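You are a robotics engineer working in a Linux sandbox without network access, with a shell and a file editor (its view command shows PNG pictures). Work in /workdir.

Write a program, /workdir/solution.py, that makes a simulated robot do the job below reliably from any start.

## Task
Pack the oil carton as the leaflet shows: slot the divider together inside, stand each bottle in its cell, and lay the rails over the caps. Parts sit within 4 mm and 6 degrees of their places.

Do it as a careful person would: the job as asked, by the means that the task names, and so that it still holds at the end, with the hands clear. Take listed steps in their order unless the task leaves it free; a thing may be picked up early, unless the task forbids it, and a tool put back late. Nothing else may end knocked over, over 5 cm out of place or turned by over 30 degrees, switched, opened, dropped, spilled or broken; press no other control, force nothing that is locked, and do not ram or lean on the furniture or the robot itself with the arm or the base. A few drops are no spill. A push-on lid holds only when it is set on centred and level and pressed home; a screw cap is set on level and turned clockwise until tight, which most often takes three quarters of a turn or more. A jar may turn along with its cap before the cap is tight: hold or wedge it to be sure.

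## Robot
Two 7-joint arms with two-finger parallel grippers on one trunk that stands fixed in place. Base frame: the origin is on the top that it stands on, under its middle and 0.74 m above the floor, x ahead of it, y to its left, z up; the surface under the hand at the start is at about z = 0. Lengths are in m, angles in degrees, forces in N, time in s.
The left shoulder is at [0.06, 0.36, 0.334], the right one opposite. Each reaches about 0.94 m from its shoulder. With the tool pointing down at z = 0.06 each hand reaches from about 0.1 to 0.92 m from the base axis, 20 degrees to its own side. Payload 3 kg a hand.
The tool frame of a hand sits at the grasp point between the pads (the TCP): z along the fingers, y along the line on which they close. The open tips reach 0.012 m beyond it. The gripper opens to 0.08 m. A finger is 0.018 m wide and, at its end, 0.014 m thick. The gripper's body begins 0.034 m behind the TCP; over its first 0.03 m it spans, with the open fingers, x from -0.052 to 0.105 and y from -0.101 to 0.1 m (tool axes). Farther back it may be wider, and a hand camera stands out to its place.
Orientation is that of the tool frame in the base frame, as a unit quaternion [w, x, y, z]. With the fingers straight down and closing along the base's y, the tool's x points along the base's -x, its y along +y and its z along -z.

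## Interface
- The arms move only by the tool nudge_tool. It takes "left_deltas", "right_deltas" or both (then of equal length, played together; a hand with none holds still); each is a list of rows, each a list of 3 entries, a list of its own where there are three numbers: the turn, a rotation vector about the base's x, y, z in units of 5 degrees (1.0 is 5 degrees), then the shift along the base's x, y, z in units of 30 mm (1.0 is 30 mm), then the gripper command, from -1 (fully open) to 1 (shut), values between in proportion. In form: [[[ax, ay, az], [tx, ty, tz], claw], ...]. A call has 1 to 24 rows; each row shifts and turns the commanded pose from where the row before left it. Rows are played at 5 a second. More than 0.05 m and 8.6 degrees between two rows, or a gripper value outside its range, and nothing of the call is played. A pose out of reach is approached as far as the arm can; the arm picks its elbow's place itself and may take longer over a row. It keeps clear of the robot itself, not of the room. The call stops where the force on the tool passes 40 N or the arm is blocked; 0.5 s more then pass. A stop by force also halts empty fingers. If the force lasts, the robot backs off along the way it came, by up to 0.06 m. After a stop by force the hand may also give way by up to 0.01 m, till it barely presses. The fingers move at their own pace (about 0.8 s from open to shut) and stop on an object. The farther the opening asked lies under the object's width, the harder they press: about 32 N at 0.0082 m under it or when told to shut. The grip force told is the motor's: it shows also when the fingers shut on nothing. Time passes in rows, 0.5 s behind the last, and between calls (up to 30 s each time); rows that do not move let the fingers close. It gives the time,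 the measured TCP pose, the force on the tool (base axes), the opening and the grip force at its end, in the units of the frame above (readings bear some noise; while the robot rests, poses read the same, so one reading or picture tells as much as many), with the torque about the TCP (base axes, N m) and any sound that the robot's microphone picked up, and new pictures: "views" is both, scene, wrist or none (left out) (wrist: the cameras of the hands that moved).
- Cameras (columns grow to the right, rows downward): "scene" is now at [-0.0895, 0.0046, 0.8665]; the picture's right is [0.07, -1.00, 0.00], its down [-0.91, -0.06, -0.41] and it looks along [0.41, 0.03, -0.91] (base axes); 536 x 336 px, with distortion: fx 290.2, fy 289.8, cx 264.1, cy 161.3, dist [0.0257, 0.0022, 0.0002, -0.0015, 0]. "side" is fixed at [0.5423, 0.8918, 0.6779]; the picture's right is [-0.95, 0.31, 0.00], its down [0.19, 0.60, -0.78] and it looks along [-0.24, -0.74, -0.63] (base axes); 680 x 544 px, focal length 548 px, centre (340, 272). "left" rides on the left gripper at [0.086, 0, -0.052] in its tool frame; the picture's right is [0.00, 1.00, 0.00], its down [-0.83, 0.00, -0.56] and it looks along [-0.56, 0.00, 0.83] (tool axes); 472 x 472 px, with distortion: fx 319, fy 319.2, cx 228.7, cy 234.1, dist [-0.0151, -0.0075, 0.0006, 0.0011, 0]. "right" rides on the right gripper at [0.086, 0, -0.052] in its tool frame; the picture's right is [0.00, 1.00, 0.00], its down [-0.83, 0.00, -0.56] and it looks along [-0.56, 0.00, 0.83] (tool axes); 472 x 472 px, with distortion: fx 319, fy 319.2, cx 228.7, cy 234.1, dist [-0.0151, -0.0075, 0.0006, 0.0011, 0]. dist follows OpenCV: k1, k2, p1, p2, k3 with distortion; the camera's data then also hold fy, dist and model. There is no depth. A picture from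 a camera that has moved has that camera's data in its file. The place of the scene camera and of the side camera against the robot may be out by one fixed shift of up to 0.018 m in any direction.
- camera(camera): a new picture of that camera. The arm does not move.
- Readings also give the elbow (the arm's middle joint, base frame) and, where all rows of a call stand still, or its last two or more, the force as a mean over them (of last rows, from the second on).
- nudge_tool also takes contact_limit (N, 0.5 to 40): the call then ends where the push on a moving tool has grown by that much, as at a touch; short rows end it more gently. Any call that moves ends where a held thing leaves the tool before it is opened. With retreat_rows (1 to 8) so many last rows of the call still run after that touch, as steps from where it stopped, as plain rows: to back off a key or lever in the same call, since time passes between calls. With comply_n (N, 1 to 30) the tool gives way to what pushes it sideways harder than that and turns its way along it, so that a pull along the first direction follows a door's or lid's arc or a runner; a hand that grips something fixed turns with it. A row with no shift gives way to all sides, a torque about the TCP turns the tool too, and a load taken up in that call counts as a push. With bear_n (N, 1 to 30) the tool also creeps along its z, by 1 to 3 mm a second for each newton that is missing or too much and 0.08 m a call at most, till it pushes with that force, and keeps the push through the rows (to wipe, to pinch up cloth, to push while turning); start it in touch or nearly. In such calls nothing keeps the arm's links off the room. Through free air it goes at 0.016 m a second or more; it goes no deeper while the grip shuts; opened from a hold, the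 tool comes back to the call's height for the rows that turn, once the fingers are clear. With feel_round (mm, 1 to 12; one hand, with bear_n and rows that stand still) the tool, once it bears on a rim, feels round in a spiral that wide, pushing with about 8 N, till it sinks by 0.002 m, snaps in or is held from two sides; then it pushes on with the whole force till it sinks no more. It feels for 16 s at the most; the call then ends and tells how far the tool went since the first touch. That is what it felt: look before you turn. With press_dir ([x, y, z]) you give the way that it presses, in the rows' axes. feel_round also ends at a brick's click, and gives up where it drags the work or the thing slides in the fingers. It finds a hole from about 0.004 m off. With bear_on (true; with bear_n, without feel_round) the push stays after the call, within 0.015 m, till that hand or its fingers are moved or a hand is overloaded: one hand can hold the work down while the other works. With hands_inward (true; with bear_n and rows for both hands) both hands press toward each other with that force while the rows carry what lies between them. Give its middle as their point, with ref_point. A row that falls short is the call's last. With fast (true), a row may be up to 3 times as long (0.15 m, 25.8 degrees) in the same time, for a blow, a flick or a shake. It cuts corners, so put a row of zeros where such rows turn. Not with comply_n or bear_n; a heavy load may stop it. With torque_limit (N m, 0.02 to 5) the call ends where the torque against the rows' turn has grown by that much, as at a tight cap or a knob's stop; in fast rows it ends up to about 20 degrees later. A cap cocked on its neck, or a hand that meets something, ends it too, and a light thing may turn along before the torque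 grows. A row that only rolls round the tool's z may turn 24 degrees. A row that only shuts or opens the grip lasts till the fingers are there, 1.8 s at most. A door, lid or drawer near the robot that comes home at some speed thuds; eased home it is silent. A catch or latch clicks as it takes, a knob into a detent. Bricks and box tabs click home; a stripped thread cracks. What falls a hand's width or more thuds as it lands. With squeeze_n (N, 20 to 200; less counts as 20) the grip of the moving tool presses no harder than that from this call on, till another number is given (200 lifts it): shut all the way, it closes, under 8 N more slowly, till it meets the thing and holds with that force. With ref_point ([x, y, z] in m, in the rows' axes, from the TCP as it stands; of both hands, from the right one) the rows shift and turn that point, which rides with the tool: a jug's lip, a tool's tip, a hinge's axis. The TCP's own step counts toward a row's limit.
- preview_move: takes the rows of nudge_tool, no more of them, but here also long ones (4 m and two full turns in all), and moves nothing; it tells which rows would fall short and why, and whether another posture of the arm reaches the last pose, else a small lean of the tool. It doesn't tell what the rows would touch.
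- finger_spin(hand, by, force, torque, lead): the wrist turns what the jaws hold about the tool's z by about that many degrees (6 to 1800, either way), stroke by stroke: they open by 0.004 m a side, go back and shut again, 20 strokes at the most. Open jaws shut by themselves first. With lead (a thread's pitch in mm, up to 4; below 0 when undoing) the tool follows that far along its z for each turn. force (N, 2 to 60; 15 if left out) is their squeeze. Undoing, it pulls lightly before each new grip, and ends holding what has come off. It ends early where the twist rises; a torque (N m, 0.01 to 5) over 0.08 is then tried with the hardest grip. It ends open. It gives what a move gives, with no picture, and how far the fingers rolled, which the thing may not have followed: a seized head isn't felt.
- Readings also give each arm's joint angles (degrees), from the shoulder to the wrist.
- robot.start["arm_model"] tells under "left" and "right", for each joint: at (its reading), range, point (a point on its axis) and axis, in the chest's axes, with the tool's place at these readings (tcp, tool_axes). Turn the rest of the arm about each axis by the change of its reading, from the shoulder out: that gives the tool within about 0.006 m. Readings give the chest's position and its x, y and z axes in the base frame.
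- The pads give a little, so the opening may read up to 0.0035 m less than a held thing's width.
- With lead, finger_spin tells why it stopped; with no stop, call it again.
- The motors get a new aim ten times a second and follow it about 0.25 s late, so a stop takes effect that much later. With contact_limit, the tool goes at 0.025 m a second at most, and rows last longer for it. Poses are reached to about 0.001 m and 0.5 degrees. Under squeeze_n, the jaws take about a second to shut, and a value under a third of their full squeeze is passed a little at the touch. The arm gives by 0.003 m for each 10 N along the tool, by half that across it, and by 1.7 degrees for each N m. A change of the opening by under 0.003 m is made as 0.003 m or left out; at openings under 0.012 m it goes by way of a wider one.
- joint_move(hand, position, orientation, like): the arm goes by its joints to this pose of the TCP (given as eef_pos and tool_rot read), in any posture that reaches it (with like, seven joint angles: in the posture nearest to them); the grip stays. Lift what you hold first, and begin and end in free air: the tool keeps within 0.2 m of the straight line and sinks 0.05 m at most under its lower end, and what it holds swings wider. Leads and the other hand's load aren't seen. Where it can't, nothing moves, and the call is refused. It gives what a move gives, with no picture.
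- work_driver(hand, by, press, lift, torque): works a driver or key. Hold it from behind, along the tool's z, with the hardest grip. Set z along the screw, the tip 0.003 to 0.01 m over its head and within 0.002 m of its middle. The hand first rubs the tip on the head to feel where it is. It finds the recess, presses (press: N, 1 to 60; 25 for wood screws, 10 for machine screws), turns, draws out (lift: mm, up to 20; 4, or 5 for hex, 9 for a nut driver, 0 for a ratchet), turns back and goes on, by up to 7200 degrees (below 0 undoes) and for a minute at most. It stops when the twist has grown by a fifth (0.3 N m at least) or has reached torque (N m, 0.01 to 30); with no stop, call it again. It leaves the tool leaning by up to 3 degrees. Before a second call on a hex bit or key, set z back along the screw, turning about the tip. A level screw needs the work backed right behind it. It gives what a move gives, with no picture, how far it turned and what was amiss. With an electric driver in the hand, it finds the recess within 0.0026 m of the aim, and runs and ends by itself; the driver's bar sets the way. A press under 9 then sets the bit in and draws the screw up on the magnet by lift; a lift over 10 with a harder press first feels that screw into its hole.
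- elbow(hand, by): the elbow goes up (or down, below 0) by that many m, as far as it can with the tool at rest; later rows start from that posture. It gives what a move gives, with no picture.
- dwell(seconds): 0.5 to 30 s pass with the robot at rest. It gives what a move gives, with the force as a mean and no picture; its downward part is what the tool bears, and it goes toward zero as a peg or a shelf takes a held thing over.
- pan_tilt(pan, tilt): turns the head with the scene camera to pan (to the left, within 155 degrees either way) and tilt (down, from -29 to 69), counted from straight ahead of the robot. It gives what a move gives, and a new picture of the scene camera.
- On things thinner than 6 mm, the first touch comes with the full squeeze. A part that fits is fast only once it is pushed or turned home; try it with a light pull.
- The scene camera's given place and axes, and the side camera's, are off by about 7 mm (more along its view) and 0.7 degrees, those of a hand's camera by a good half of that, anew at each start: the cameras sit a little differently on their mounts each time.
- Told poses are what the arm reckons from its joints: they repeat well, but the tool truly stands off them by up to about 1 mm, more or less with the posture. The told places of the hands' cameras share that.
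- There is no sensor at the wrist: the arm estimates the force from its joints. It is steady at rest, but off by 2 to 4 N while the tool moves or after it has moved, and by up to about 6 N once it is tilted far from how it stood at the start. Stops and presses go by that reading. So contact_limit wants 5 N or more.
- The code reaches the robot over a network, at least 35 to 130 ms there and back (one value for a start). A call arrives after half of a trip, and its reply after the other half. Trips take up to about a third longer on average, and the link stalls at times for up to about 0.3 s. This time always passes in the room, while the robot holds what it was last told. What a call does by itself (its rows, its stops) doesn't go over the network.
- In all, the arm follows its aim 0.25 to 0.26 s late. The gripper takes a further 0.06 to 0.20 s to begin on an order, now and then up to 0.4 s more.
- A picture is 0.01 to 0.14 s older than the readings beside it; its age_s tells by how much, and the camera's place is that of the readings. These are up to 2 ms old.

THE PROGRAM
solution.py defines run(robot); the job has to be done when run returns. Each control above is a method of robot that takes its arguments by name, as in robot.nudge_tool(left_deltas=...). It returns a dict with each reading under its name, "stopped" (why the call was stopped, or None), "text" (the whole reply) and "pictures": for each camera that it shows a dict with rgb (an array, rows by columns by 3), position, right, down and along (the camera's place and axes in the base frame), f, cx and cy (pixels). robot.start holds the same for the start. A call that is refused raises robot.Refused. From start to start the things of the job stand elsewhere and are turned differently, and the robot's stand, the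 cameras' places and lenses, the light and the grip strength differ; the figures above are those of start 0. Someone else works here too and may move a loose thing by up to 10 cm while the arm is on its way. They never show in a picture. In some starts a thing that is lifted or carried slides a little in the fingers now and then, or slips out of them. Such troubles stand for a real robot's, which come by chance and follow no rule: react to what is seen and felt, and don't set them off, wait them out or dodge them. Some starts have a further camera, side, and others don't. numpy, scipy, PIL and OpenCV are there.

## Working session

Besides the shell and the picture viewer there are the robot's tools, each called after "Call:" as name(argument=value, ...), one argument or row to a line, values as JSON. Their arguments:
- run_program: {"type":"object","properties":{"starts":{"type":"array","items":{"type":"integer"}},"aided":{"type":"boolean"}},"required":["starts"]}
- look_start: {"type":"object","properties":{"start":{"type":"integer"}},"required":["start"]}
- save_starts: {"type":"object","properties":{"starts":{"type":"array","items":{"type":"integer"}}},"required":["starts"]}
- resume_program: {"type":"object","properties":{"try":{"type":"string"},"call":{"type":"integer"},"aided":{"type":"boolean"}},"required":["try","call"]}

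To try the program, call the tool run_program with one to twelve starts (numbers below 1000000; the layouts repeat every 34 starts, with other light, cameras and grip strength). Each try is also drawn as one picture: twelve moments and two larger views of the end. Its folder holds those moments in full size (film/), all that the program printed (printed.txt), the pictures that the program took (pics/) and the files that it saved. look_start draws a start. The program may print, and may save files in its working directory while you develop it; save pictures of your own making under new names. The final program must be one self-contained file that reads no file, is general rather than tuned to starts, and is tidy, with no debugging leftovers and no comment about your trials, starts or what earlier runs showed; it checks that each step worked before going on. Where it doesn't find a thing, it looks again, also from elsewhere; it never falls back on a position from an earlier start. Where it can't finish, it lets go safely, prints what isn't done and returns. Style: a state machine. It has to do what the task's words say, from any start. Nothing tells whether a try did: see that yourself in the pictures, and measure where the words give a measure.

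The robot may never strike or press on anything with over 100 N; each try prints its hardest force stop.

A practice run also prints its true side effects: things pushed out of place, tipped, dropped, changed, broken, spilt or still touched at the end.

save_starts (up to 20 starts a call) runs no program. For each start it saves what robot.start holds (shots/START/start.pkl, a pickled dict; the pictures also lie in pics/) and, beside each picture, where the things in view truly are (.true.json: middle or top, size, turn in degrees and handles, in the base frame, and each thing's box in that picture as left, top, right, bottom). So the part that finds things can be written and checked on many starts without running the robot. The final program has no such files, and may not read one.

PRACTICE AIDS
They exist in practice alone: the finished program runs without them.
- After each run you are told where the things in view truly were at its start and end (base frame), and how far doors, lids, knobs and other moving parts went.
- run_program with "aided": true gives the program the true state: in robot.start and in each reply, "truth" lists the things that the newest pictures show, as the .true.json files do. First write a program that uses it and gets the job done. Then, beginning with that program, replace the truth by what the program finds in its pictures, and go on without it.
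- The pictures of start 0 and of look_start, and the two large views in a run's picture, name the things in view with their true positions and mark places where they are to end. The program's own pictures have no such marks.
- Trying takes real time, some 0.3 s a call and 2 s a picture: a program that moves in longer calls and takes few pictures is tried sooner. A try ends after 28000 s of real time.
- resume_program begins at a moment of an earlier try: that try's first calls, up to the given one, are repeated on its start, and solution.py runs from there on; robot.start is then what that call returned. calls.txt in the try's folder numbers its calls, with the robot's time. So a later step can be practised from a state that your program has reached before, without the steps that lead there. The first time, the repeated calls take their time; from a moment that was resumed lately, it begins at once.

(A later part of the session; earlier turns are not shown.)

```bash
cd /workdir && cat src/e_plan.py; cat sim2.py t6.py dev.py devhook.py ev.py
```

```text
# ---------------------------------------------------------------- keeping clear

@dataclass
class Block:
    """A box about the origin of a frame, or a cylinder round its z if rounded."""
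    frame: np.ndarray
    size: tuple
    rounded: bool = False
    margin: float = 0.003

    def distance(self, points):
        x, y, z = np.abs(apply(inverse(self.frame), points)).T
        half = np.array(self.size) / 2
        gaps = np.stack([np.hypot(x, y) - half[0], z - half[2]] if self.rounded else [x - half[0], y - half[1], z - half[2]])
        return np.linalg.norm(np.maximum(gaps, 0), axis=0) + np.minimum(gaps.max(0), 0) - self.margin

    def bounds(self):
        reach = np.abs(self.frame[:3, :3]) @ self.size / 2
        return self.frame[:3, 3] - reach, self.frame[:3, 3] + reach


def standing(frame, size, at=(0, 0, 0), **options):
    """A block that stands on the point at of a frame."""
    return Block(frame @ pose(np.add(at, (0, 0, size[2] / 2))), size, **options)


def hand_points(opening):
    """Points on the gripper's body, camera and fingers, in the tool frame."""
    across = np.linspace(-0.1, 0.1, 15)
    return np.vstack([lattice((-0.021, 0, 0.021), across, (-0.034,)),
                      lattice((-0.023,), across, (-0.047, -0.06)),
                      lattice((-0.026, 0.026), across[::2], (-0.073, -0.105)),
                      lattice((-0.031, -0.042), (-0.018, -0.006, 0.006, 0.018), (-0.044,)),
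                      lattice((-0.053,), (-0.018, -0.006, 0.006, 0.018), (-0.044, -0.056, -0.069, -0.082)),
                      lattice((0.04, 0.055, 0.07, 0.085, 0.1), (-0.019, 0, 0.019), (-0.044,)),
                      lattice((0.113,), (-0.019, 0, 0.019), (-0.06, -0.08)),
                      *(hull for side in (-1, 1) for hull in finger_hulls(opening, side))])


FIXED_BLOCKS = [
    Block(pose((0.3, 0, -0.05)), (1.4, 2.4, 0.1), margin=-0.004),
    Block(pose((0.3, -0.96, 0.5)), (1.4, 0.2, 1.2)),
    Block(pose((-0.42, 0, 0.5)), (0.2, 2.4, 1.2)),
    standing(pose(), (0.1, 0.1, 0.05), rounded=True, margin=0.008),
    standing(pose((-0.018, 0, 0)), (0.165, 0.058, 0.083), margin=0.008),
    standing(pose((0, 0, 0.08), turn([0, -6.5, 0])), (0.036, 0.036, 0.85), rounded=True, margin=0.02),
] + [block for y in (-0.36, 0.36) for block in (
    standing(pose((0.06, y, 0)), (0.135, 0.135, 0.3), rounded=True, margin=0.012),
    standing(pose((0.02, y, 0)), (0.23, 0.19, 0.025), margin=0.005),
    standing(pose((0.02, y, 0)), (0.22, 0.15, 0.1), margin=0.005))]

ROOMY = 0.03


def is_like(joints, posture):
    return (np.abs(joints - posture) < (8, 8, 8, 8, 12, 12, 25)).all(1)


class Space:
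    """Tells how much room one arm has among the blocks and beside the other arm."""

    def __init__(self, arm, other_chain, other_joints, blocks):
        self.arm, self.blocks = arm, FIXED_BLOCKS + blocks
        tools, centres, radii = other_chain.balls(other_joints)
        hand = apply(tools[0], [(0, -0.06, -0.06), (0, 0.06, -0.06), (0.07, 0, -0.06), (0, 0, -0.02)])
        self.other = np.vstack([centres[0], hand]), np.r_[radii, [0.06] * len(hand)] + 0.035

    def room(self, joints, carried):
        """Smallest gap in each posture, up to ROOMY, with the given points fixed to the tool."""
        tools, centres, radii = self.arm.chain.balls(joints)
        hand = carried @ tools[:, :3, :3].swapaxes(1, 2) + tools[:, None, :3, 3]
        points = np.concatenate([hand, centres[:, 5:]], 1)
        sizes = np.r_[np.zeros(len(carried)), radii[5:]]
        low, high = points - sizes[:, None] - 0.05, points + sizes[:, None] + 0.05
        lowest, highest = low.min(1), high.max(1)
        gaps = np.full(points.shape[:2], ROOMY)
        for block in self.blocks:
            first, last = block.bounds()
            rows = np.flatnonzero(((lowest < last) & (highest > first)).all(1))
            i, j = np.nonzero(((low[rows] < last) & (high[rows] > first)).all(2))
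            gaps[rows[i], j] = np.minimum(gaps[rows[i], j], block.distance(points[rows[i], j]) - sizes[j])
        gaps = gaps.min(1)
        for centre, radius in zip(*self.other):
            rows = np.flatnonzero(((lowest < centre + radius) & (highest > centre - radius)).all(1))
            gaps[rows] = np.minimum(gaps[rows], (np.linalg.norm(points[rows] - centre, axis=2) - sizes).min(1) - radius)
        outer = np.r_[:len(carried), len(carried) + 6:len(sizes)]
        for k in (0, 1):
            own = np.linalg.norm(points[:, outer] - centres[:, k, None], axis=2) - sizes[outer] - radii[k]
            gaps = np.minimum(gaps, own.min(1))
        return gaps

    def cost(self, joints, carried):
        """Cost of postures; infinite where they would touch something or are like one that went wrong."""
        room = self.room(joints, carried)
        for posture in self.arm.barred + self.arm.bumps:
            room[is_like(joints, posture)] = 0
        return np.where(room > 0, self.arm.chain.strain(joints) + 3 * np.exp(-np.maximum(room, 0) / 0.005), np.inf)

    def rate(self, stops, carried, swings=(0.0,)):
        """Costs of going through rows of poses, and the postures at the last of them."""
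        best, postures = np.full(len(stops[0]), np.inf), np.zeros((len(stops[0]), 7))
        for swing in swings:
            total, joints = np.zeros(len(best)), None
            for goals, points in zip(stops, carried):
                alive = np.flatnonzero(np.isfinite(total))
                if not len(alive):
                    break
                solved, reached = self.arm.chain.solve(goals[alive], None if joints is None else joints[alive], swing)
                joints = np.zeros_like(postures)
                joints[alive] = solved
                total[alive[~reached]] = np.inf
                if reached.any():
                    total[alive[reached]] += self.cost(solved[reached], points)
            better = total < best
            best[better], postures[better] = total[better], joints[better]
        return best, postures

    def stations(self, goal, carried):
        """Postures with plenty of room, above and beside the present one, the goal and the middle between them."""
        seeds = np.repeat(np.linspace(self.arm.joints, goal, 3), 18, axis=0)
        tools = self.arm.chain.forward(seeds)[0]
        out = tools[:, :2, 3] - self.arm.chain.shoulder[:2]
        easy = self.arm.chain.shoulder[:2] + unit(out) * np.clip(np.linalg.norm(out, axis=1, keepdims=True), 0.36, 0.55)
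        easy[:, 0] = np.clip(easy[:, 0], 0.2, 0.48)
        tools[:, :2, 3] += np.tile([(0, 0), (0.12, 0), (-0.12, 0), (0, 0.12), (0, -0.12), (0, 0)], (9, 1))
        tools[5::6, :2, 3] = easy[5::6]
        tools[:, 2, 3] = np.maximum(tools[:, 2, 3] + 0.02, np.tile(np.repeat((0.0, 0.29, 0.39), 6), 3))
        joints, reached = self.arm.chain.solve(tools, seeds)
        return joints[reached & np.isfinite(self.cost(joints, carried)) & (self.room(joints, carried) > 0.012)]

    def leg_room(self, start, goal, carried):
        """Room along the straight way in joint space, less where joint_move would not take that way."""
        joints = np.linspace(start, goal, int(np.abs(goal - start).max() / 2.5) + 3)
        places = self.arm.chain.forward(joints)[0][:, :3, 3]
        way = unit(places[-1] - places[0])
        stray = np.linalg.norm(np.cross(places - places[0], way), axis=1).max()
        sink = places[[0, -1], 2].min() - places[:, 2].min()
        room = self.room(joints, carried)
        for posture in self.arm.bumps:
            room[is_like(joints, posture)] = 0
        steps = np.arange(len(joints))
        allowed = np.minimum(0.008, np.minimum(room[0] + 0.001 * (steps - 2), room[-1] + 0.001 * (steps[::-1] - 2)))
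        return min((room - allowed).min(), 0.18 - stray, 0.04 - sink)

    def route(self, goal, carried):
        """Postures to go through to the goal, or None where no way is clear."""
        if self.leg_room(self.arm.joints, goal, carried) >= 0:
            return [goal]
        nodes = np.vstack([self.arm.joints, goal, self.stations(goal, carried)])
        lengths = np.abs(nodes[:, None] - nodes).max(-1) + 25
        clear = set()
        for _ in range(250):
            distances, before = dijkstra(lengths, indices=1, return_predecessors=True)
            if np.isinf(distances[0]):
                break
            way = [0]
            while way[-1] != 1:
                way.append(before[way[-1]])
            for leg in zip(way, way[1:]):
                if leg not in clear and self.leg_room(*nodes[list(leg)], carried) < 0:
                    lengths[leg] = lengths[leg[::-1]] = np.inf
                    break
                clear.add(leg)
            else:
                return list(nodes[way[1:]])
        return None
# offline planning from a run's first survey: python sim2.py RUN all|rail START...
from dev import *
import time
run=int(sys.argv[1]); only=sys.argv[2]
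H=[(t,a) for t in (10,0,20,28,34,-12) for a in (15,0,35,55,75,-20,-50,-75)]
for s in map(int,sys.argv[3:]):
    V,D=load2(run,s); K=D['keep']['scene'][0]
    class R: start=st(s%34)
    arms=[Arm(R,h) for h in HANDS]; sc=Scene(); sc.leaflet=K['leaflet']; sc.carton=K['carton']; sc.rack=K['rack']
    sc.wall=K.get('wall') or find_wall([V[i] for i in range(6)],sc.leaflet)
    sc.loose=[Part(k,f) for k,f in K['loose'] if k not in STRIP_LENGTH and (only=='all' or k=='rail')]
    if only=='all': sc.loose+=[Part(RACK_ORDER[i],rack_frame(sc.rack,i),i) for i in range(5)]
    else:
        for sl in sc.slots: sl.filled=sl.kind!='rail'
    pl=Planner(arms,sc); out=[]; t0=time.time()
    for a in arms: a.joints=a.parked
    for slot in sc.slots:
        while not slot.filled:
            parts=[p for p in sc.loose if p.kind==slot.kind]
            m=pl.plan(slot,parts) if parts else None
            if m is None: out.append('NONE:%s%s'%(slot.kind,[p.frame[:2,3] for p in parts])); slot.filled=True; break
            out.append('%s%s%.0f%s%s'%(m.part.kind[0],m.arm.name[0].upper(),m.cost,H[m.pick.hold] if m.part.kind=='rail' else '','' if m.slot else '>(%.2f %.2f)'%(*m.goal[:2,3],)))
            m.arm.joints=m.pick.joints; o=arms[m.arm is arms[0]]; o.joints=o.parked
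            if m.slot: slot.filled=True; sc.loose.remove(m.part)
            else: m.part.frame=m.goal; m.part.set_aside=True
    print(s,'%.0fs'%(time.time()-t0),' '.join(out),flush=True)
from dev import *
def scene_at(run,s,vi):
    V,D=load2(run,s); m=D['views'][vi]; K=D['keep']['scene'][0]
    class R: start=st(s%34)
    arms=[Arm(R,h) for h in HANDS]; sc=Scene(); sc.leaflet=K['leaflet']; sc.carton=m['carton']; sc.rack=K['rack']; sc.wall=K['wall']
    for sl,f in zip(sc.slots,m['filled']): sl.filled=f
    return V,D,arms,sc
if __name__=='__main__':
  for run,s,vi,calls in ((13,130,77,(291,292)),(13,132,107,None)):
    V,D,arms,sc=scene_at(run,s,vi)
    if calls is None: calls=[c for c,n,k,r in D['log'] if 'blocked' in str(r.get('stopped'))]; calls=[calls[0]-1,calls[0]]
    for c,n,k,r in D['log']:
        if c in calls:
            print(c,n,np.array(r['right_eef_pos']),r['right_ft_force'],r['right_ft_torque'],r['right_joint angles'],r.get('stopped'))
            a=arms[1]; a.read(r)
    tool=a.tool; print('tool x',tool[:3,0],'z',tool[:3,2])
    def box(lo,hi,st=0.003): return lattice(*(np.linspace(l,h,int((h-l)/st)+2) for l,h in zip(lo,hi)))
    for name,pts in (('sparse',hand_points(0.042)),('body',box((-0.021,-0.1,-0.11),(0.021,0.1,-0.034))),('back',box((-0.053,-0.018,-0.082),(-0.02,0.018,-0.044))),('cam',box((0.02,-0.019,-0.085),(0.113,0.019,-0.044)))):
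        w=apply(tool,pts); d=[(b.distance(w).min()+b.margin,i) for i,b in enumerate(FIXED_BLOCKS+sc.blocks())]; d.sort()
        print(name,[(round(x*1000,1),(FIXED_BLOCKS+sc.blocks())[i].frame[:3,3]) for x,i in d[:2]])
    t,cen,rad=a.chain.balls(a.joints)
    print('balls',[(k,round(1000*min((b.distance(cen[0,k:k+1])[0]+b.margin-rad[k]) for b in FIXED_BLOCKS+sc.blocks()))) for k in range(5,17)])
    print('own',[(k,round(1000*min(np.linalg.norm(cen[0,k]-cen[0,j])-rad[k]-rad[j] for j in range(5)))) for k in range(9,17)])
import glob, sys, pickle, numpy as np, cv2
from util import st,tr,bright,save
np.set_printoptions(precision=2,suppress=True,linewidth=200)
exec(compile(''.join(open(f).read() for f in sorted(glob.glob('/workdir/src/*.py'))),'built','exec'))
open('/workdir/built','w').write(''.join(open(f).read() for f in sorted(glob.glob('/workdir/src/*.py'))))
def say(*a): pass
def keep(*a): pass
S=(35,37,38,40,43,45,46,58,62,63,66,67)
def qR(q): return Rotation.from_quat([q[1],q[2],q[3],q[0]]).as_matrix()
try: EY=pickle.load(open('/workdir/eyes.pkl','rb'))
except Exception: EY={}
def load(run,cal=True):
    L=pickle.load(open(run+'/log.pkl','rb')); eyes={h:Eye() for h in HANDS}; V={h:{} for h in HANDS}
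    for h in HANDS:
        if cal and (run,h) in EY: eyes[h].error,eyes[h].white=EY[run,h]
    for n,h,r,l in L:
        V[h][n]=View(r['pictures'][h],eyes[h],pose(l[h+'_eef_pos'],qR(l[h+'_tool_rot'])),l[h+'_opening'])
        if n=='s1': eyes[h].white=np.median(r['pictures'][h]['rgb'][60:300].reshape(-1,3),0)
    return V,eyes
def truth(s,name): return [np.r_[t['centre'][:2],t.get('yaw',0)] for t in tr(s%34) if name in t['name']]
def draw(view,pts,im=None,k=2,col=(255,0,0)):
    if im is None: im=cv2.resize(bright(view.raw),None,fx=k,fy=k,interpolation=cv2.INTER_CUBIC)
    for p in view.project(np.array(pts)): cv2.circle(im,tuple(np.int32(np.round((p+.5)*k-.5))),1,col,-1)
    return im
MM=np.array([1000,1000,1])
from PIL import Image
def run_of(n,s=None):
    return sorted(glob.glob('/workdir/runs/%03d_start%s'%(n,'*' if s is None else s)))[0]
def load2(n,s=None):
    run=run_of(n,s); D=pickle.load(open(run+'/dev.pkl','rb')); eyes={h:Eye(*D['eyes'][h]) for h in HANDS}
    files=sorted((f for f in glob.glob(run+'/pics/*.png') if '/000_' not in f and f.endswith(('left.png','right.png'))),key=lambda f:int(f.split('/')[-1].split('_')[0]))
    files=files[len(files)-len(D['views']):]
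    class Lazy:
        def __len__(_): return len(D['views'])
        def __getitem__(_,i):
            m=D['views'][i]; pic=dict(m['pic']); pic['rgb']=np.array(Image.open(files[i]).convert('RGB'))
            v=View(pic,eyes[m['hand']],m['tool'],m['opening']); v.m=m; return v
    return Lazy(),D
def tile(ims,n=3):
    ims=list(ims); h=max(i.shape[0] for i in ims); w=max(i.shape[1] for i in ims)
    ims=[np.pad(i,((0,h-i.shape[0]),(0,w-i.shape[1]),(0,0))) for i in ims]
    while len(ims)%n: ims.append(np.zeros_like(ims[0]))
    return np.vstack([np.hstack(ims[i:i+n]) for i in range(0,len(ims),n)])
def tlist(m,name=''):
    t=m['truth']; t=t['things'] if isinstance(t,dict) else t
    return [x for x in t or [] if name in x['name']]
def rim(spot,n=40,inset=0,z=None):
    c=np.array([(1,1),(-1,1),(-1,-1),(1,-1)])*(CARTON[:2]/2-inset); z=CARTON[2] if z is None else z
    return apply(spot_pose(spot),segments([((*a,z),(*b,z)) for a,b in zip(c,np.roll(c,-1,0))],0.012)[0])

import pickle, time, traceback, copy
np.set_printoptions(precision=2, suppress=True, linewidth=220)
MM = np.array([1000, 1000, 1])
DEV = {'views': [], 'keep': {}, 'job': None, 'calls': 0, 'out': None, 'last': None, 'state': ''}
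def say(*a):
    if a[0] == '--':
        DEV['state'] = a[1]
        if a[1] in ('GRASP', 'RELEASE', 'VERIFY', 'APPROACH', 'CARRY'): return
    print('#%d v%d' % (DEV['calls'], len(DEV['views']) - 1), *[round(float(x), 4) if isinstance(x, (float, np.floating)) else x for x in a], file=DEV['out'], flush=True)
def keep(name, x):
    if isinstance(x, Scene): x = dict(carton=x.carton, rack=x.rack, leaflet=x.leaflet, wall=x.wall, loose=[(p.kind, p.frame.copy()) for p in x.loose])
    DEV['keep'].setdefault(name, []).append(copy.deepcopy(x))
def logged(arm, view):
    j = DEV['job']; m = j.move
    DEV['views'].append(dict(hand=arm.name, call=DEV['calls'], tool=view.tool, opening=view.opening, state=DEV['state'], kind=m.part.kind if m else None,
        in_hand=None if arm.load is None else arm.load.in_hand.copy(), carton=None if j.scene.carton is None else j.scene.carton.copy(), slot=None if m is None or m.slot is None else j.scene.slots.index(m.slot),
        filled=[s.filled for s in j.scene.slots], truth=DEV['last'].get('truth'), pic={k: v for k, v in DEV['last']['pictures'][arm.name].items() if k != 'rgb'}))
    return view
class Spy:
    def __init__(s, robot): s.r = robot; s.start = robot.start; s.Refused = robot.Refused; s.log = []
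    def __getattr__(s, name):
        def call(**k):
            DEV['calls'] += 1
            try: reply = getattr(s.r, name)(**k)
            except s.r.Refused as e:
                say('REFUSED', name, str(e)[:150]); raise
            DEV['last'] = reply
            s.log.append((DEV['calls'], name, k, {a: b for a, b in reply.items() if a not in ('pictures', 'text')}))
            odd = {a: b for a, b in reply.items() if b is not None and not (a in ('text', 'pictures', 'time', 'truth', 'taken') or 'joints allow' in a or 'so far' in a or 'every row' in a or a.startswith(('left_', 'right_', 'chest', 'head')))}
            if odd: say('NOTE', name, str(odd)[:230])
            return reply
        return call
def dev_run(robot):
    DEV['out'] = open('out.txt', 'w'); spy = Spy(robot); t = time.process_time()
    DEV['job'] = job = Job(spy)
    try: job.run()
    except BaseException: say('CRASH', traceback.format_exc()); print('CRASH')
    say('END cpu', round(time.process_time() - t), 'time', [l[3].get('time') for l in spy.log if l[3].get('time')][-1:])
    pickle.dump(dict(views=DEV['views'], keep=DEV['keep'], log=spy.log, eyes={a.name: (a.eye.error, a.eye.white) for a in job.arms}), open('dev.pkl', 'wb'))
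# compact event list of a run: python ev.py RUN [START...]
import sys,glob,re
for f in sorted(glob.glob('/workdir/runs/%03d_start*/out.txt'%int(sys.argv[1]))):
    s=f.split('start')[1].split('/')[0]
    if sys.argv[2:] and s not in sys.argv[2:]: continue
    out=[]; kind=''; prev=''
    for l in open(f):
        w=l.split(); tag=w[1] if len(w)>1 else ''; t=' '.join(w[2:]); e=None
        nums=[float(x) for x in re.findall(r'-?\d+\.\d*',t)]
        if t.startswith('plan'): kind=w[3]; e=('aside:'+kind) if not t.endswith('slot') else None
        elif t.startswith('held') and (nums[0]<0.7 or max(map(abs,nums[1:7]))>1.2): e='held:%s%s'%(kind,[nums[0],nums[1],nums[3],nums[5]])
        elif t.startswith('sight') and (nums[0]<0.6 or max(map(abs,nums[1:3]))>4): e='sight:%s%s'%(w[3],nums[:3])
        elif t.startswith('NOTE') and 'stopped' in t: e='stop(%s %s)'%(kind,'touch' if 'as much as was asked' in t else t[5:110])
        elif t.startswith('route') and 'None' in t: e='noroute'
        elif t.startswith(('LOST','BADLY','NO PLAN','REFUSED','CRASH')): e=t[:70]+(' '+kind if 'BADLY' in t else '')
        elif t in ('-- SURVEY','-- PUT_BACK') and tag!='v-1': e=t[3:]
        elif t.startswith('survey') and not any('survey' in o for o in out): e='survey:'+w[-1]
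        if e and e!=prev: out.append(tag+':'+e)
        if e: prev=e
    print(s,' '.join(out)[:int(1500 if not sys.argv[2:] else 5000)]); print()
```

```bash
cd /workdir && cat src/b_view.py; cat ed.py p.py 2>/dev/null | head -40; ls runs | tail -30; ls shots | head -50
```

```text
# ---------------------------------------------------------------- pictures

@dataclass
class Eye:
    """What has been learnt about one wrist camera."""
    error: np.ndarray = field(default_factory=lambda: np.zeros(6))
    white: np.ndarray = field(default_factory=lambda: np.full(3, 64.0))


class View:
    """A wrist camera's picture together with the pose of the tool that carried it."""

    def __init__(self, picture, eye, tool, opening):
        self.raw = picture["rgb"]
        self.focal = np.array([picture["f"], picture.get("fy", picture["f"])])
        self.centre = np.array([picture["cx"], picture["cy"]])
        self.distortion = picture.get("dist", (0, 0, 0, 0, 0))
        self.eye, self.tool, self.opening = eye, tool, opening

    @cached_property
    def free(self):
        """1 at the pixels that neither the fingers nor the picture's border take up."""
        mask = np.zeros(self.raw.shape[:2], np.float32)
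        mask[2:-2, 2:-2] = 1
        for side in (-1, 1):
            for part in finger_hulls(self.opening, side):
                self.hide(apply(self.tool, part), mask)
        return mask

    @property
    def camera(self):
        return self.tool @ camera_mount(self.eye.error)

    def project(self, points, camera=None):
        local = apply(inverse(self.camera if camera is None else camera), points)
        depth = np.maximum(local[..., 2], 1e-3)
        x, y = np.clip(local[..., 0] / depth, -1.6, 1.6), np.clip(local[..., 1] / depth, -1.6, 1.6)
        k1, k2, p1, p2 = self.distortion[:4]
        r = x * x + y * y
        scale = 1 + r * (k1 + r * k2)
        bent = np.stack([x * scale + 2 * p1 * x * y + p2 * (r + 2 * x * x),
                         y * scale + 2 * p2 * x * y + p1 * (r + 2 * y * y)], -1)
        return bent * self.focal + self.centre

    def hide(self, points, mask=None):
        """Marks the pixels behind a convex body as not to be used."""
        mask = self.free if mask is None else mask
        hull = cv2.convexHull(np.round(self.project(points)).astype(np.int32))
        cv2.fillConvexPoly(mask, hull, 0)
        cv2.polylines(mask, [hull], True, 0, 7)

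    def without(self, hulls):
        """The same view with the convex bodies hidden."""
        view = copy.copy(self)
        view.free = self.free.copy()
        for hull in hulls:
            view.hide(hull)
        return view

    def colours(self, blur=0.0):
        rgb = (self.raw / self.eye.white).astype(np.float32)
        return cv2.GaussianBlur(rgb, (0, 0), blur) if blur else rgb

    @cached_property
    def log_light(self):
        return np.log(self.colours(0.7).mean(-1) + 0.1)

    @cached_property
    def not_blue(self):
        """Falls from card to the table, and is flat within the card and on brighter things."""
        return -np.clip(self.colours()[..., 2], 0.35, 0.85)

    @cached_property
    def not_table(self):
        return self.tint("card") + np.minimum(self.not_blue, -0.45)

    @cached_property
    def whiteness(self):
        return self.colours().min(-1)

    def tint(self, name):
        return self.colours() @ np.float32(TINTS[name])

    def brown(self):
        """1 where the picture has the hue of brown card, however dark."""
        r, _, b = np.moveaxis(self.colours(1.0), -1, 0)
        return np.clip(((r - b) / (r + b + 0.05) - 0.08) / 0.12, 0, 1)

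    def solid(self):
        """1 where the picture shows brown card or something much darker than the table."""
        return np.maximum(self.brown(), np.clip((0.75 - self.colours(1.0).mean(-1)) / 0.25, 0, 1))

    def sees(self, points):
        return sample(self.free, self.project(points)) > 0.99


def sample(image, pixels):
    """Bilinear values of an image at pixel positions of any shape; 0 outside."""
    flat = np.float32(pixels).reshape(-1, 2)
    padded = np.zeros((len(flat) // 1024 + 1, 1024, 2), np.float32)
    padded.reshape(-1, 2)[:len(flat)] = flat
    values = cv2.remap(image, padded, None, cv2.INTER_LINEAR)
    return values.reshape((-1,) + image.shape[2:])[:len(flat)].reshape(pixels.shape[:-1] + image.shape[2:])


def finger_hulls(opening, side):
    """Corners, in the tool frame, of the pad and the shank of one finger."""
    def slices(rows):
        return np.array([(x, side * (opening / 2 + y), z)
                         for z, inner, outer, half in rows for y in (inner, outer) for x in (-half, half)])
    return (slices([(0.0105, -0.001, 0.010, 0.0095), (-0.007, -0.001, 0.010, 0.0095)]),
            slices([(-0.005, 0.004, 0.011, 0.0095), (-0.022, 0.011, 0.024, 0.012), (-0.034, 0.011, 0.025, 0.013)]))


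class Plan:
    """A level grid on which pictures are laid out as seen from straight above."""

    def __init__(self, low, high, step):
        self.low, self.step = np.array(low[:2], float), step
        self.x, self.y = np.meshgrid(np.arange(low[0], high[0], step), np.arange(low[1], high[1], step))

    @classmethod
    def around(cls, centre, reach, step):
        return cls(np.array(centre[:2]) - reach, np.array(centre[:2]) + reach, step)

    def lay(self, view, image, z):
        """The image's values where the grid, at height z, shows in the view; and where it does show."""
        pixels = view.project(np.stack([self.x, self.y, np.full_like(self.x, z)], -1))
        return sample(image, pixels), sample(view.free, pixels) > 0.99

    def kernel(self, reach, yaw=0.0):
        """Lengthwise and crosswise coordinates of a filter kernel turned by yaw."""
        n = int(reach / self.step) + 1
        x, y = np.meshgrid(np.arange(-n, n + 1) * self.step, np.arange(-n, n + 1) * self.step)
        c, s = np.cos(np.radians(yaw)), np.sin(np.radians(yaw))
        return c * x + s * y, c * y - s * x

    @staticmethod
    def mean(values, where):
        return cv2.filter2D(np.float32(values), -1, np.float32(where / where.sum()), borderType=cv2.BORDER_CONSTANT)

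    def peaks(self, score, floor, apart, most):
        """Grid indices of the highest scores over floor that lie well apart."""
        score, found = score.copy(), []
        while len(found) < most:
            at = np.unravel_index(score.argmax(), score.shape)
            if score[at] < floor:
                break
            found.append(at)
            score[np.hypot(self.x - self.x[at], self.y - self.y[at]) < apart] = -np.inf
        return found


# ---------------------------------------------------------------- fitting outlines to edges

@dataclass
class Outline:
    """Points on a model's edges, running anticlockwise as the camera sees them.

    pixels(x, points) projects them for the parameters x. The image is higher inside than outside.
    """
    view: View
    image: np.ndarray
    points: np.ndarray
    tangents: np.ndarray
    pixels: callable
    least_step: float = 0.04
    masked: bool = True
    noise: float = 1.0
    tolerance: float = 1.0


@dataclass
class Fit:
    """support is the share of the seen points that lie on an edge, seen the share of all points that show."""
    x: np.ndarray
    sigma: np.ndarray
    support: float
    seen: float


def segments(corners, spacing, trim=0.0):
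    """Points and tangents along the lines from corners[i][0] to corners[i][1]."""
    points, tangents = [], []
    for a, b in np.asarray(corners, float):
        length = np.linalg.norm(b - a)
        along = np.linspace(trim, length - trim, max(3, round(length / spacing)))[:, None]
        points.append(a + along * (b - a) / length)
        tangents.append(np.tile((b - a) / length, (len(along), 1)))
    return np.vstack(points), np.vstack(tangents)


def find_edges(outline, x, radius):
    """For each outline point, the steepest fall of the image within radius pixels along its normal."""
    pixels = outline.pixels(x, outline.points)
    along = unit(outline.pixels(x, outline.points + 1e-4 * outline.tangents) - pixels)
    normals = np.stack([-along[:, 1], along[:, 0]], -1)
    offsets = np.arange(-radius - 2.5, radius + 2.6, 0.5)
    line = pixels[:, None] + offsets[:, None] * normals[:, None]
    profile = np.mean([sample(outline.image, line + k * along[:, None]) for k in (-2, -1, 0, 1, 2)], axis=0)
    slope = -2 * gaussian_filter1d(profile, 1.4, axis=1, order=1)[:, 4:-4]
    offsets = offsets[4:-4]
    best = (slope * (1 - 0.4 * (offsets / (radius + 0.5)) ** 2))[:, 1:-1].argmax(1) + 1
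    before, peak, after = (slope[np.arange(len(best)), best + k] for k in (-1, 0, 1))
    bend = np.minimum(before - 2 * peak + after, -1e-9)
    edges = pixels + (offsets[best] + 0.5 * np.clip(0.5 * (before - after) / bend, -1, 1))[:, None] * normals
    shown = outline.view.free if outline.masked else np.ones_like(outline.image)
    ends = [edges + 2 * normals, edges - 2 * normals, pixels + 4 * normals, pixels - 4 * normals]
    seen = (sample(shown, np.array(ends)) > 0.99).all(0)
    return edges, normals, seen, seen & (peak > outline.least_step)


def fit_outlines(outlines_at, start, spread, radii):
    """Robust fit of the parameters, which are expected within about spread of start."""
    start, spread = np.array(start, float), np.array(spread, float)
    x = start.copy()
    for radius in radii:
        outlines = list(outlines_at(x))
        edges, normals, seen, found = map(np.concatenate, zip(*(find_edges(o, x, radius) for o in outlines)))
        noise = np.concatenate([np.full(len(o.points), o.noise) for o in outlines])

        def misses(at):
            return ((np.vstack([o.pixels(at, o.points) for o in outlines]) - edges) * normals).sum(1)

        miss = misses(x)
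        slopes = np.stack([misses(x + 1e-3 * step) - miss for step in np.diag(spread)], 1) / 1e-3
        move = np.zeros(len(x))
        for scale in np.geomspace(radius, max(0.4, radius / 5), 6):
            weights = found / (1 + ((miss + slopes @ move) / scale) ** 2) ** 2 / (noise * max(1, scale)) ** 2
            normal = slopes.T @ (weights[:, None] * slopes) + np.eye(len(x))
            move = -np.linalg.solve(normal, slopes.T @ (weights * miss) + (x - start) / spread)
        x = x + move * spread
    close = found & (np.abs(misses(x)) < np.concatenate([np.full(len(o.points), o.tolerance) for o in outlines]))
    return Fit(x, np.sqrt(np.diag(np.linalg.inv(normal))) * spread, close.sum() / max(seen.sum(), 1), seen.mean())


def carton_outline(view, spot, pixels):
    """The carton's silhouette: its rim, or its foot where a wall shows from outside. Edge-on walls are left out."""
    eye = apply(inverse(spot_pose(spot)), view.camera[:3, 3])
    corners = np.array([(1, 1, 0), (-1, 1, 0), (-1, -1, 0), (1, -1, 0)]) * CARTON / 2
    for ends in np.stack([corners, np.roll(corners, -1, 0)], 1):
        middle = ends.mean(0)
        outside = (eye - middle) @ unit(middle)
        if outside < 0.001:
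            yield Outline(view, view.not_blue, *segments([ends + CARTON[2] * UP], 0.005, 0.004), pixels)
        elif outside > 0.012:
            yield Outline(view, view.not_table, *segments([ends], 0.005, 0.004), pixels, noise=2.5)


def fit_carton(views, spot, radii=(8, 4, 2, 2), spread=(0.02, 0.02, 8)):
    """Fits the carton's spot, allowing for a small error in the cameras' height."""
    def outlines(x):
        return [o for view in views for o in carton_outline(
            view, x[:3], lambda at, points, v=view: v.project(apply(spot_pose(at[:3], at[3]), points)))]
    fit = fit_outlines(outlines, (*spot, 0), (*spread, 0.0004), radii)
    return replace(fit, x=fit.x[:3], sigma=fit.sigma[:3])


def pad_outline(opening):
    """Visible edges of the two dark finger pads, in the tool frame."""
    y = opening / 2
    path = [(0.00888, y + 0.001, 0.0096), (0.00888, y + 0.00934, 0.0096), (0.00888, y + 0.00936, -0.00593),
            (0.00888, y + 0.00792, -0.00593), (-0.00768, y + 0.00792, -0.00593), (-0.00768, y, -0.00593)]
    lines = np.array([(path[i + 1], path[i]) for i in (0, 1, 3, 4)])
    return segments(np.vstack([lines, lines[:, ::-1] * (1, -1, 1)]), 0.001, trim=0.0018)


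def pad_sighting(view):
    return Outline(view, -view.colours()[..., 1], *pad_outline(view.opening), masked=False, noise=2.0,
                   pixels=lambda at, points: view.project(points, camera_mount(at[:6])))


def calibrate_on_pads(eye, views):
    """Finds the camera's place on its mount from where the open pads show."""
    shifts = np.array(list(itertools.product(np.arange(-0.016, 0.017, 0.001), repeat=3)))
    score = np.zeros(len(shifts))
    drawn = camera_mount(np.zeros(6))
    for view in views:
        points, tangents = (part[::3] for part in pad_outline(view.opening))
        along = unit(view.project(points + 1e-4 * tangents, drawn) - view.project(points, drawn))
        outward = 3.5 * np.stack([-along[:, 1], along[:, 0]], -1)
        pixels = view.project(points - shifts[:, None], drawn)
        light = np.log(view.colours(1.5)[..., 1] + 0.1)
        score += np.clip(sample(light, pixels + outward) - sample(light, pixels - outward), -0.3, 0.5).mean(1)
    start = np.r_[shifts[score.argmax()], 0, 0, 0]
    eye.error = fit_outlines(lambda x: [pad_sighting(v) for v in views], start, MOUNT_SPREAD, (6, 3, 2)).x


def calibrate_on_carton(eye, views, spot):
    """Fits the camera's mount to its pads and to the carton as seen from several poses."""
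    def carton(x, i):
        def pixels(at, points):
            camera = shifted(views[i].tool @ camera_mount(at[:6]), at[9 + 3 * i:12 + 3 * i])
            return views[i].project(apply(spot_pose(at[6:9]), points), camera)
        return carton_outline(views[i], x[6:9], pixels)

    start = np.r_[eye.error, fit_carton(views, spot, (12, 8, 5)).x, np.zeros(3 * len(views))]
    spread = MOUNT_SPREAD + (0.02, 0.02, 5) + (0.0003,) * 3 * len(views)
    fit = fit_outlines(lambda x: [o for i, v in enumerate(views) for o in [pad_sighting(v), *carton(x, i)]],
                       start, spread, (8, 5, 3, 2, 2))
    eye.error = fit.x[:6]
    return fit

import os
def path(f): return next(p for p in ('/workdir/src/'+f,'/workdir/'+f) if os.path.exists(p))
def rep(f,a,b,n=1):
    f=path(f); s=open(f).read()
    assert s.count(a)>=1 and (n==0 or s.count(a)==n),(f,s.count(a),a[:60])
    open(f,'w').write(s.replace(a,b))
def between(f,a,b,new):
    f=path(f); s=open(f).read(); i=s.index(a); j=s.index(b,i+1) if b else len(s)
    open(f,'w').write(s[:i]+new+s[j:])
from ed import *
rep('b_view.py','''    noise: float = 1.0
''','''    noise: float = 1.0
    tolerance: float = 1.0
''')
between('b_view.py','''class Fit:''','''def segments''','''class Fit:
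    """support is the share of the seen points that lie on an edge, seen the share of all points that show."""
    x: np.ndarray
    sigma: np.ndarray
    support: float
    seen: float


''')
between('b_view.py','''    close = found &''','''def carton_outline''','''    close = found & (np.abs(misses(x)) < np.concatenate([np.full(len(o.points), o.tolerance) for o in outlines]))
    return Fit(x, np.sqrt(np.diag(np.linalg.inv(normal))) * spread, close.sum() / max(seen.sum(), 1), seen.mean())


''')
between('c_find.py','def rail_edges','def fit_part','''def rail_outline(width):
    corners = np.array([(1, 1, 2), (-1, 1, 2), (-1, -1, 2), (1, -1, 2)]) * (RAIL[0], width, RAIL[2]) / 2
    lines = list(zip(corners, np.roll(corners, -1, 0)))
    return joined(segments(lines[0::2], 0.006, 0.004), segments(lines[1::2], 0.002, 0.004))


''')
rep('c_find.py','''                for edge in rail_edges(view.opening + PAD_GIVE if held else RAIL[1]):
                    yield Outline(view, tint, *edge, pixels, 0.025)
''','''                yield Outline(view, tint, *rail_outline(view.opening + PAD_GIVE if held else RAIL[1]), pixels, 0.025, tolerance=2.3)
''')
rep('g_crew.py','joined(*rail_edges(RAIL[1]))[0]','rail_outline(RAIL[1])[0]')
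009_start5
009_start7
009_start9
010_start10
011_start12
011_start3
012_start103
012_start108
012_start110
012_start113
012_start115
012_start116
012_start117
012_start118
012_start119
012_start120
012_start121
012_start122
013_start123
013_start124
013_start125
013_start126
013_start127
013_start128
013_start129
013_start130
013_start131
013_start132
013_start133
013_start134
0
1
10
11
12
13
14
15
16
17
18
19
2
20
21
22
23
24
25
26
27
28
29
3
30
31
32
33
4
5
6
7
8
9
```

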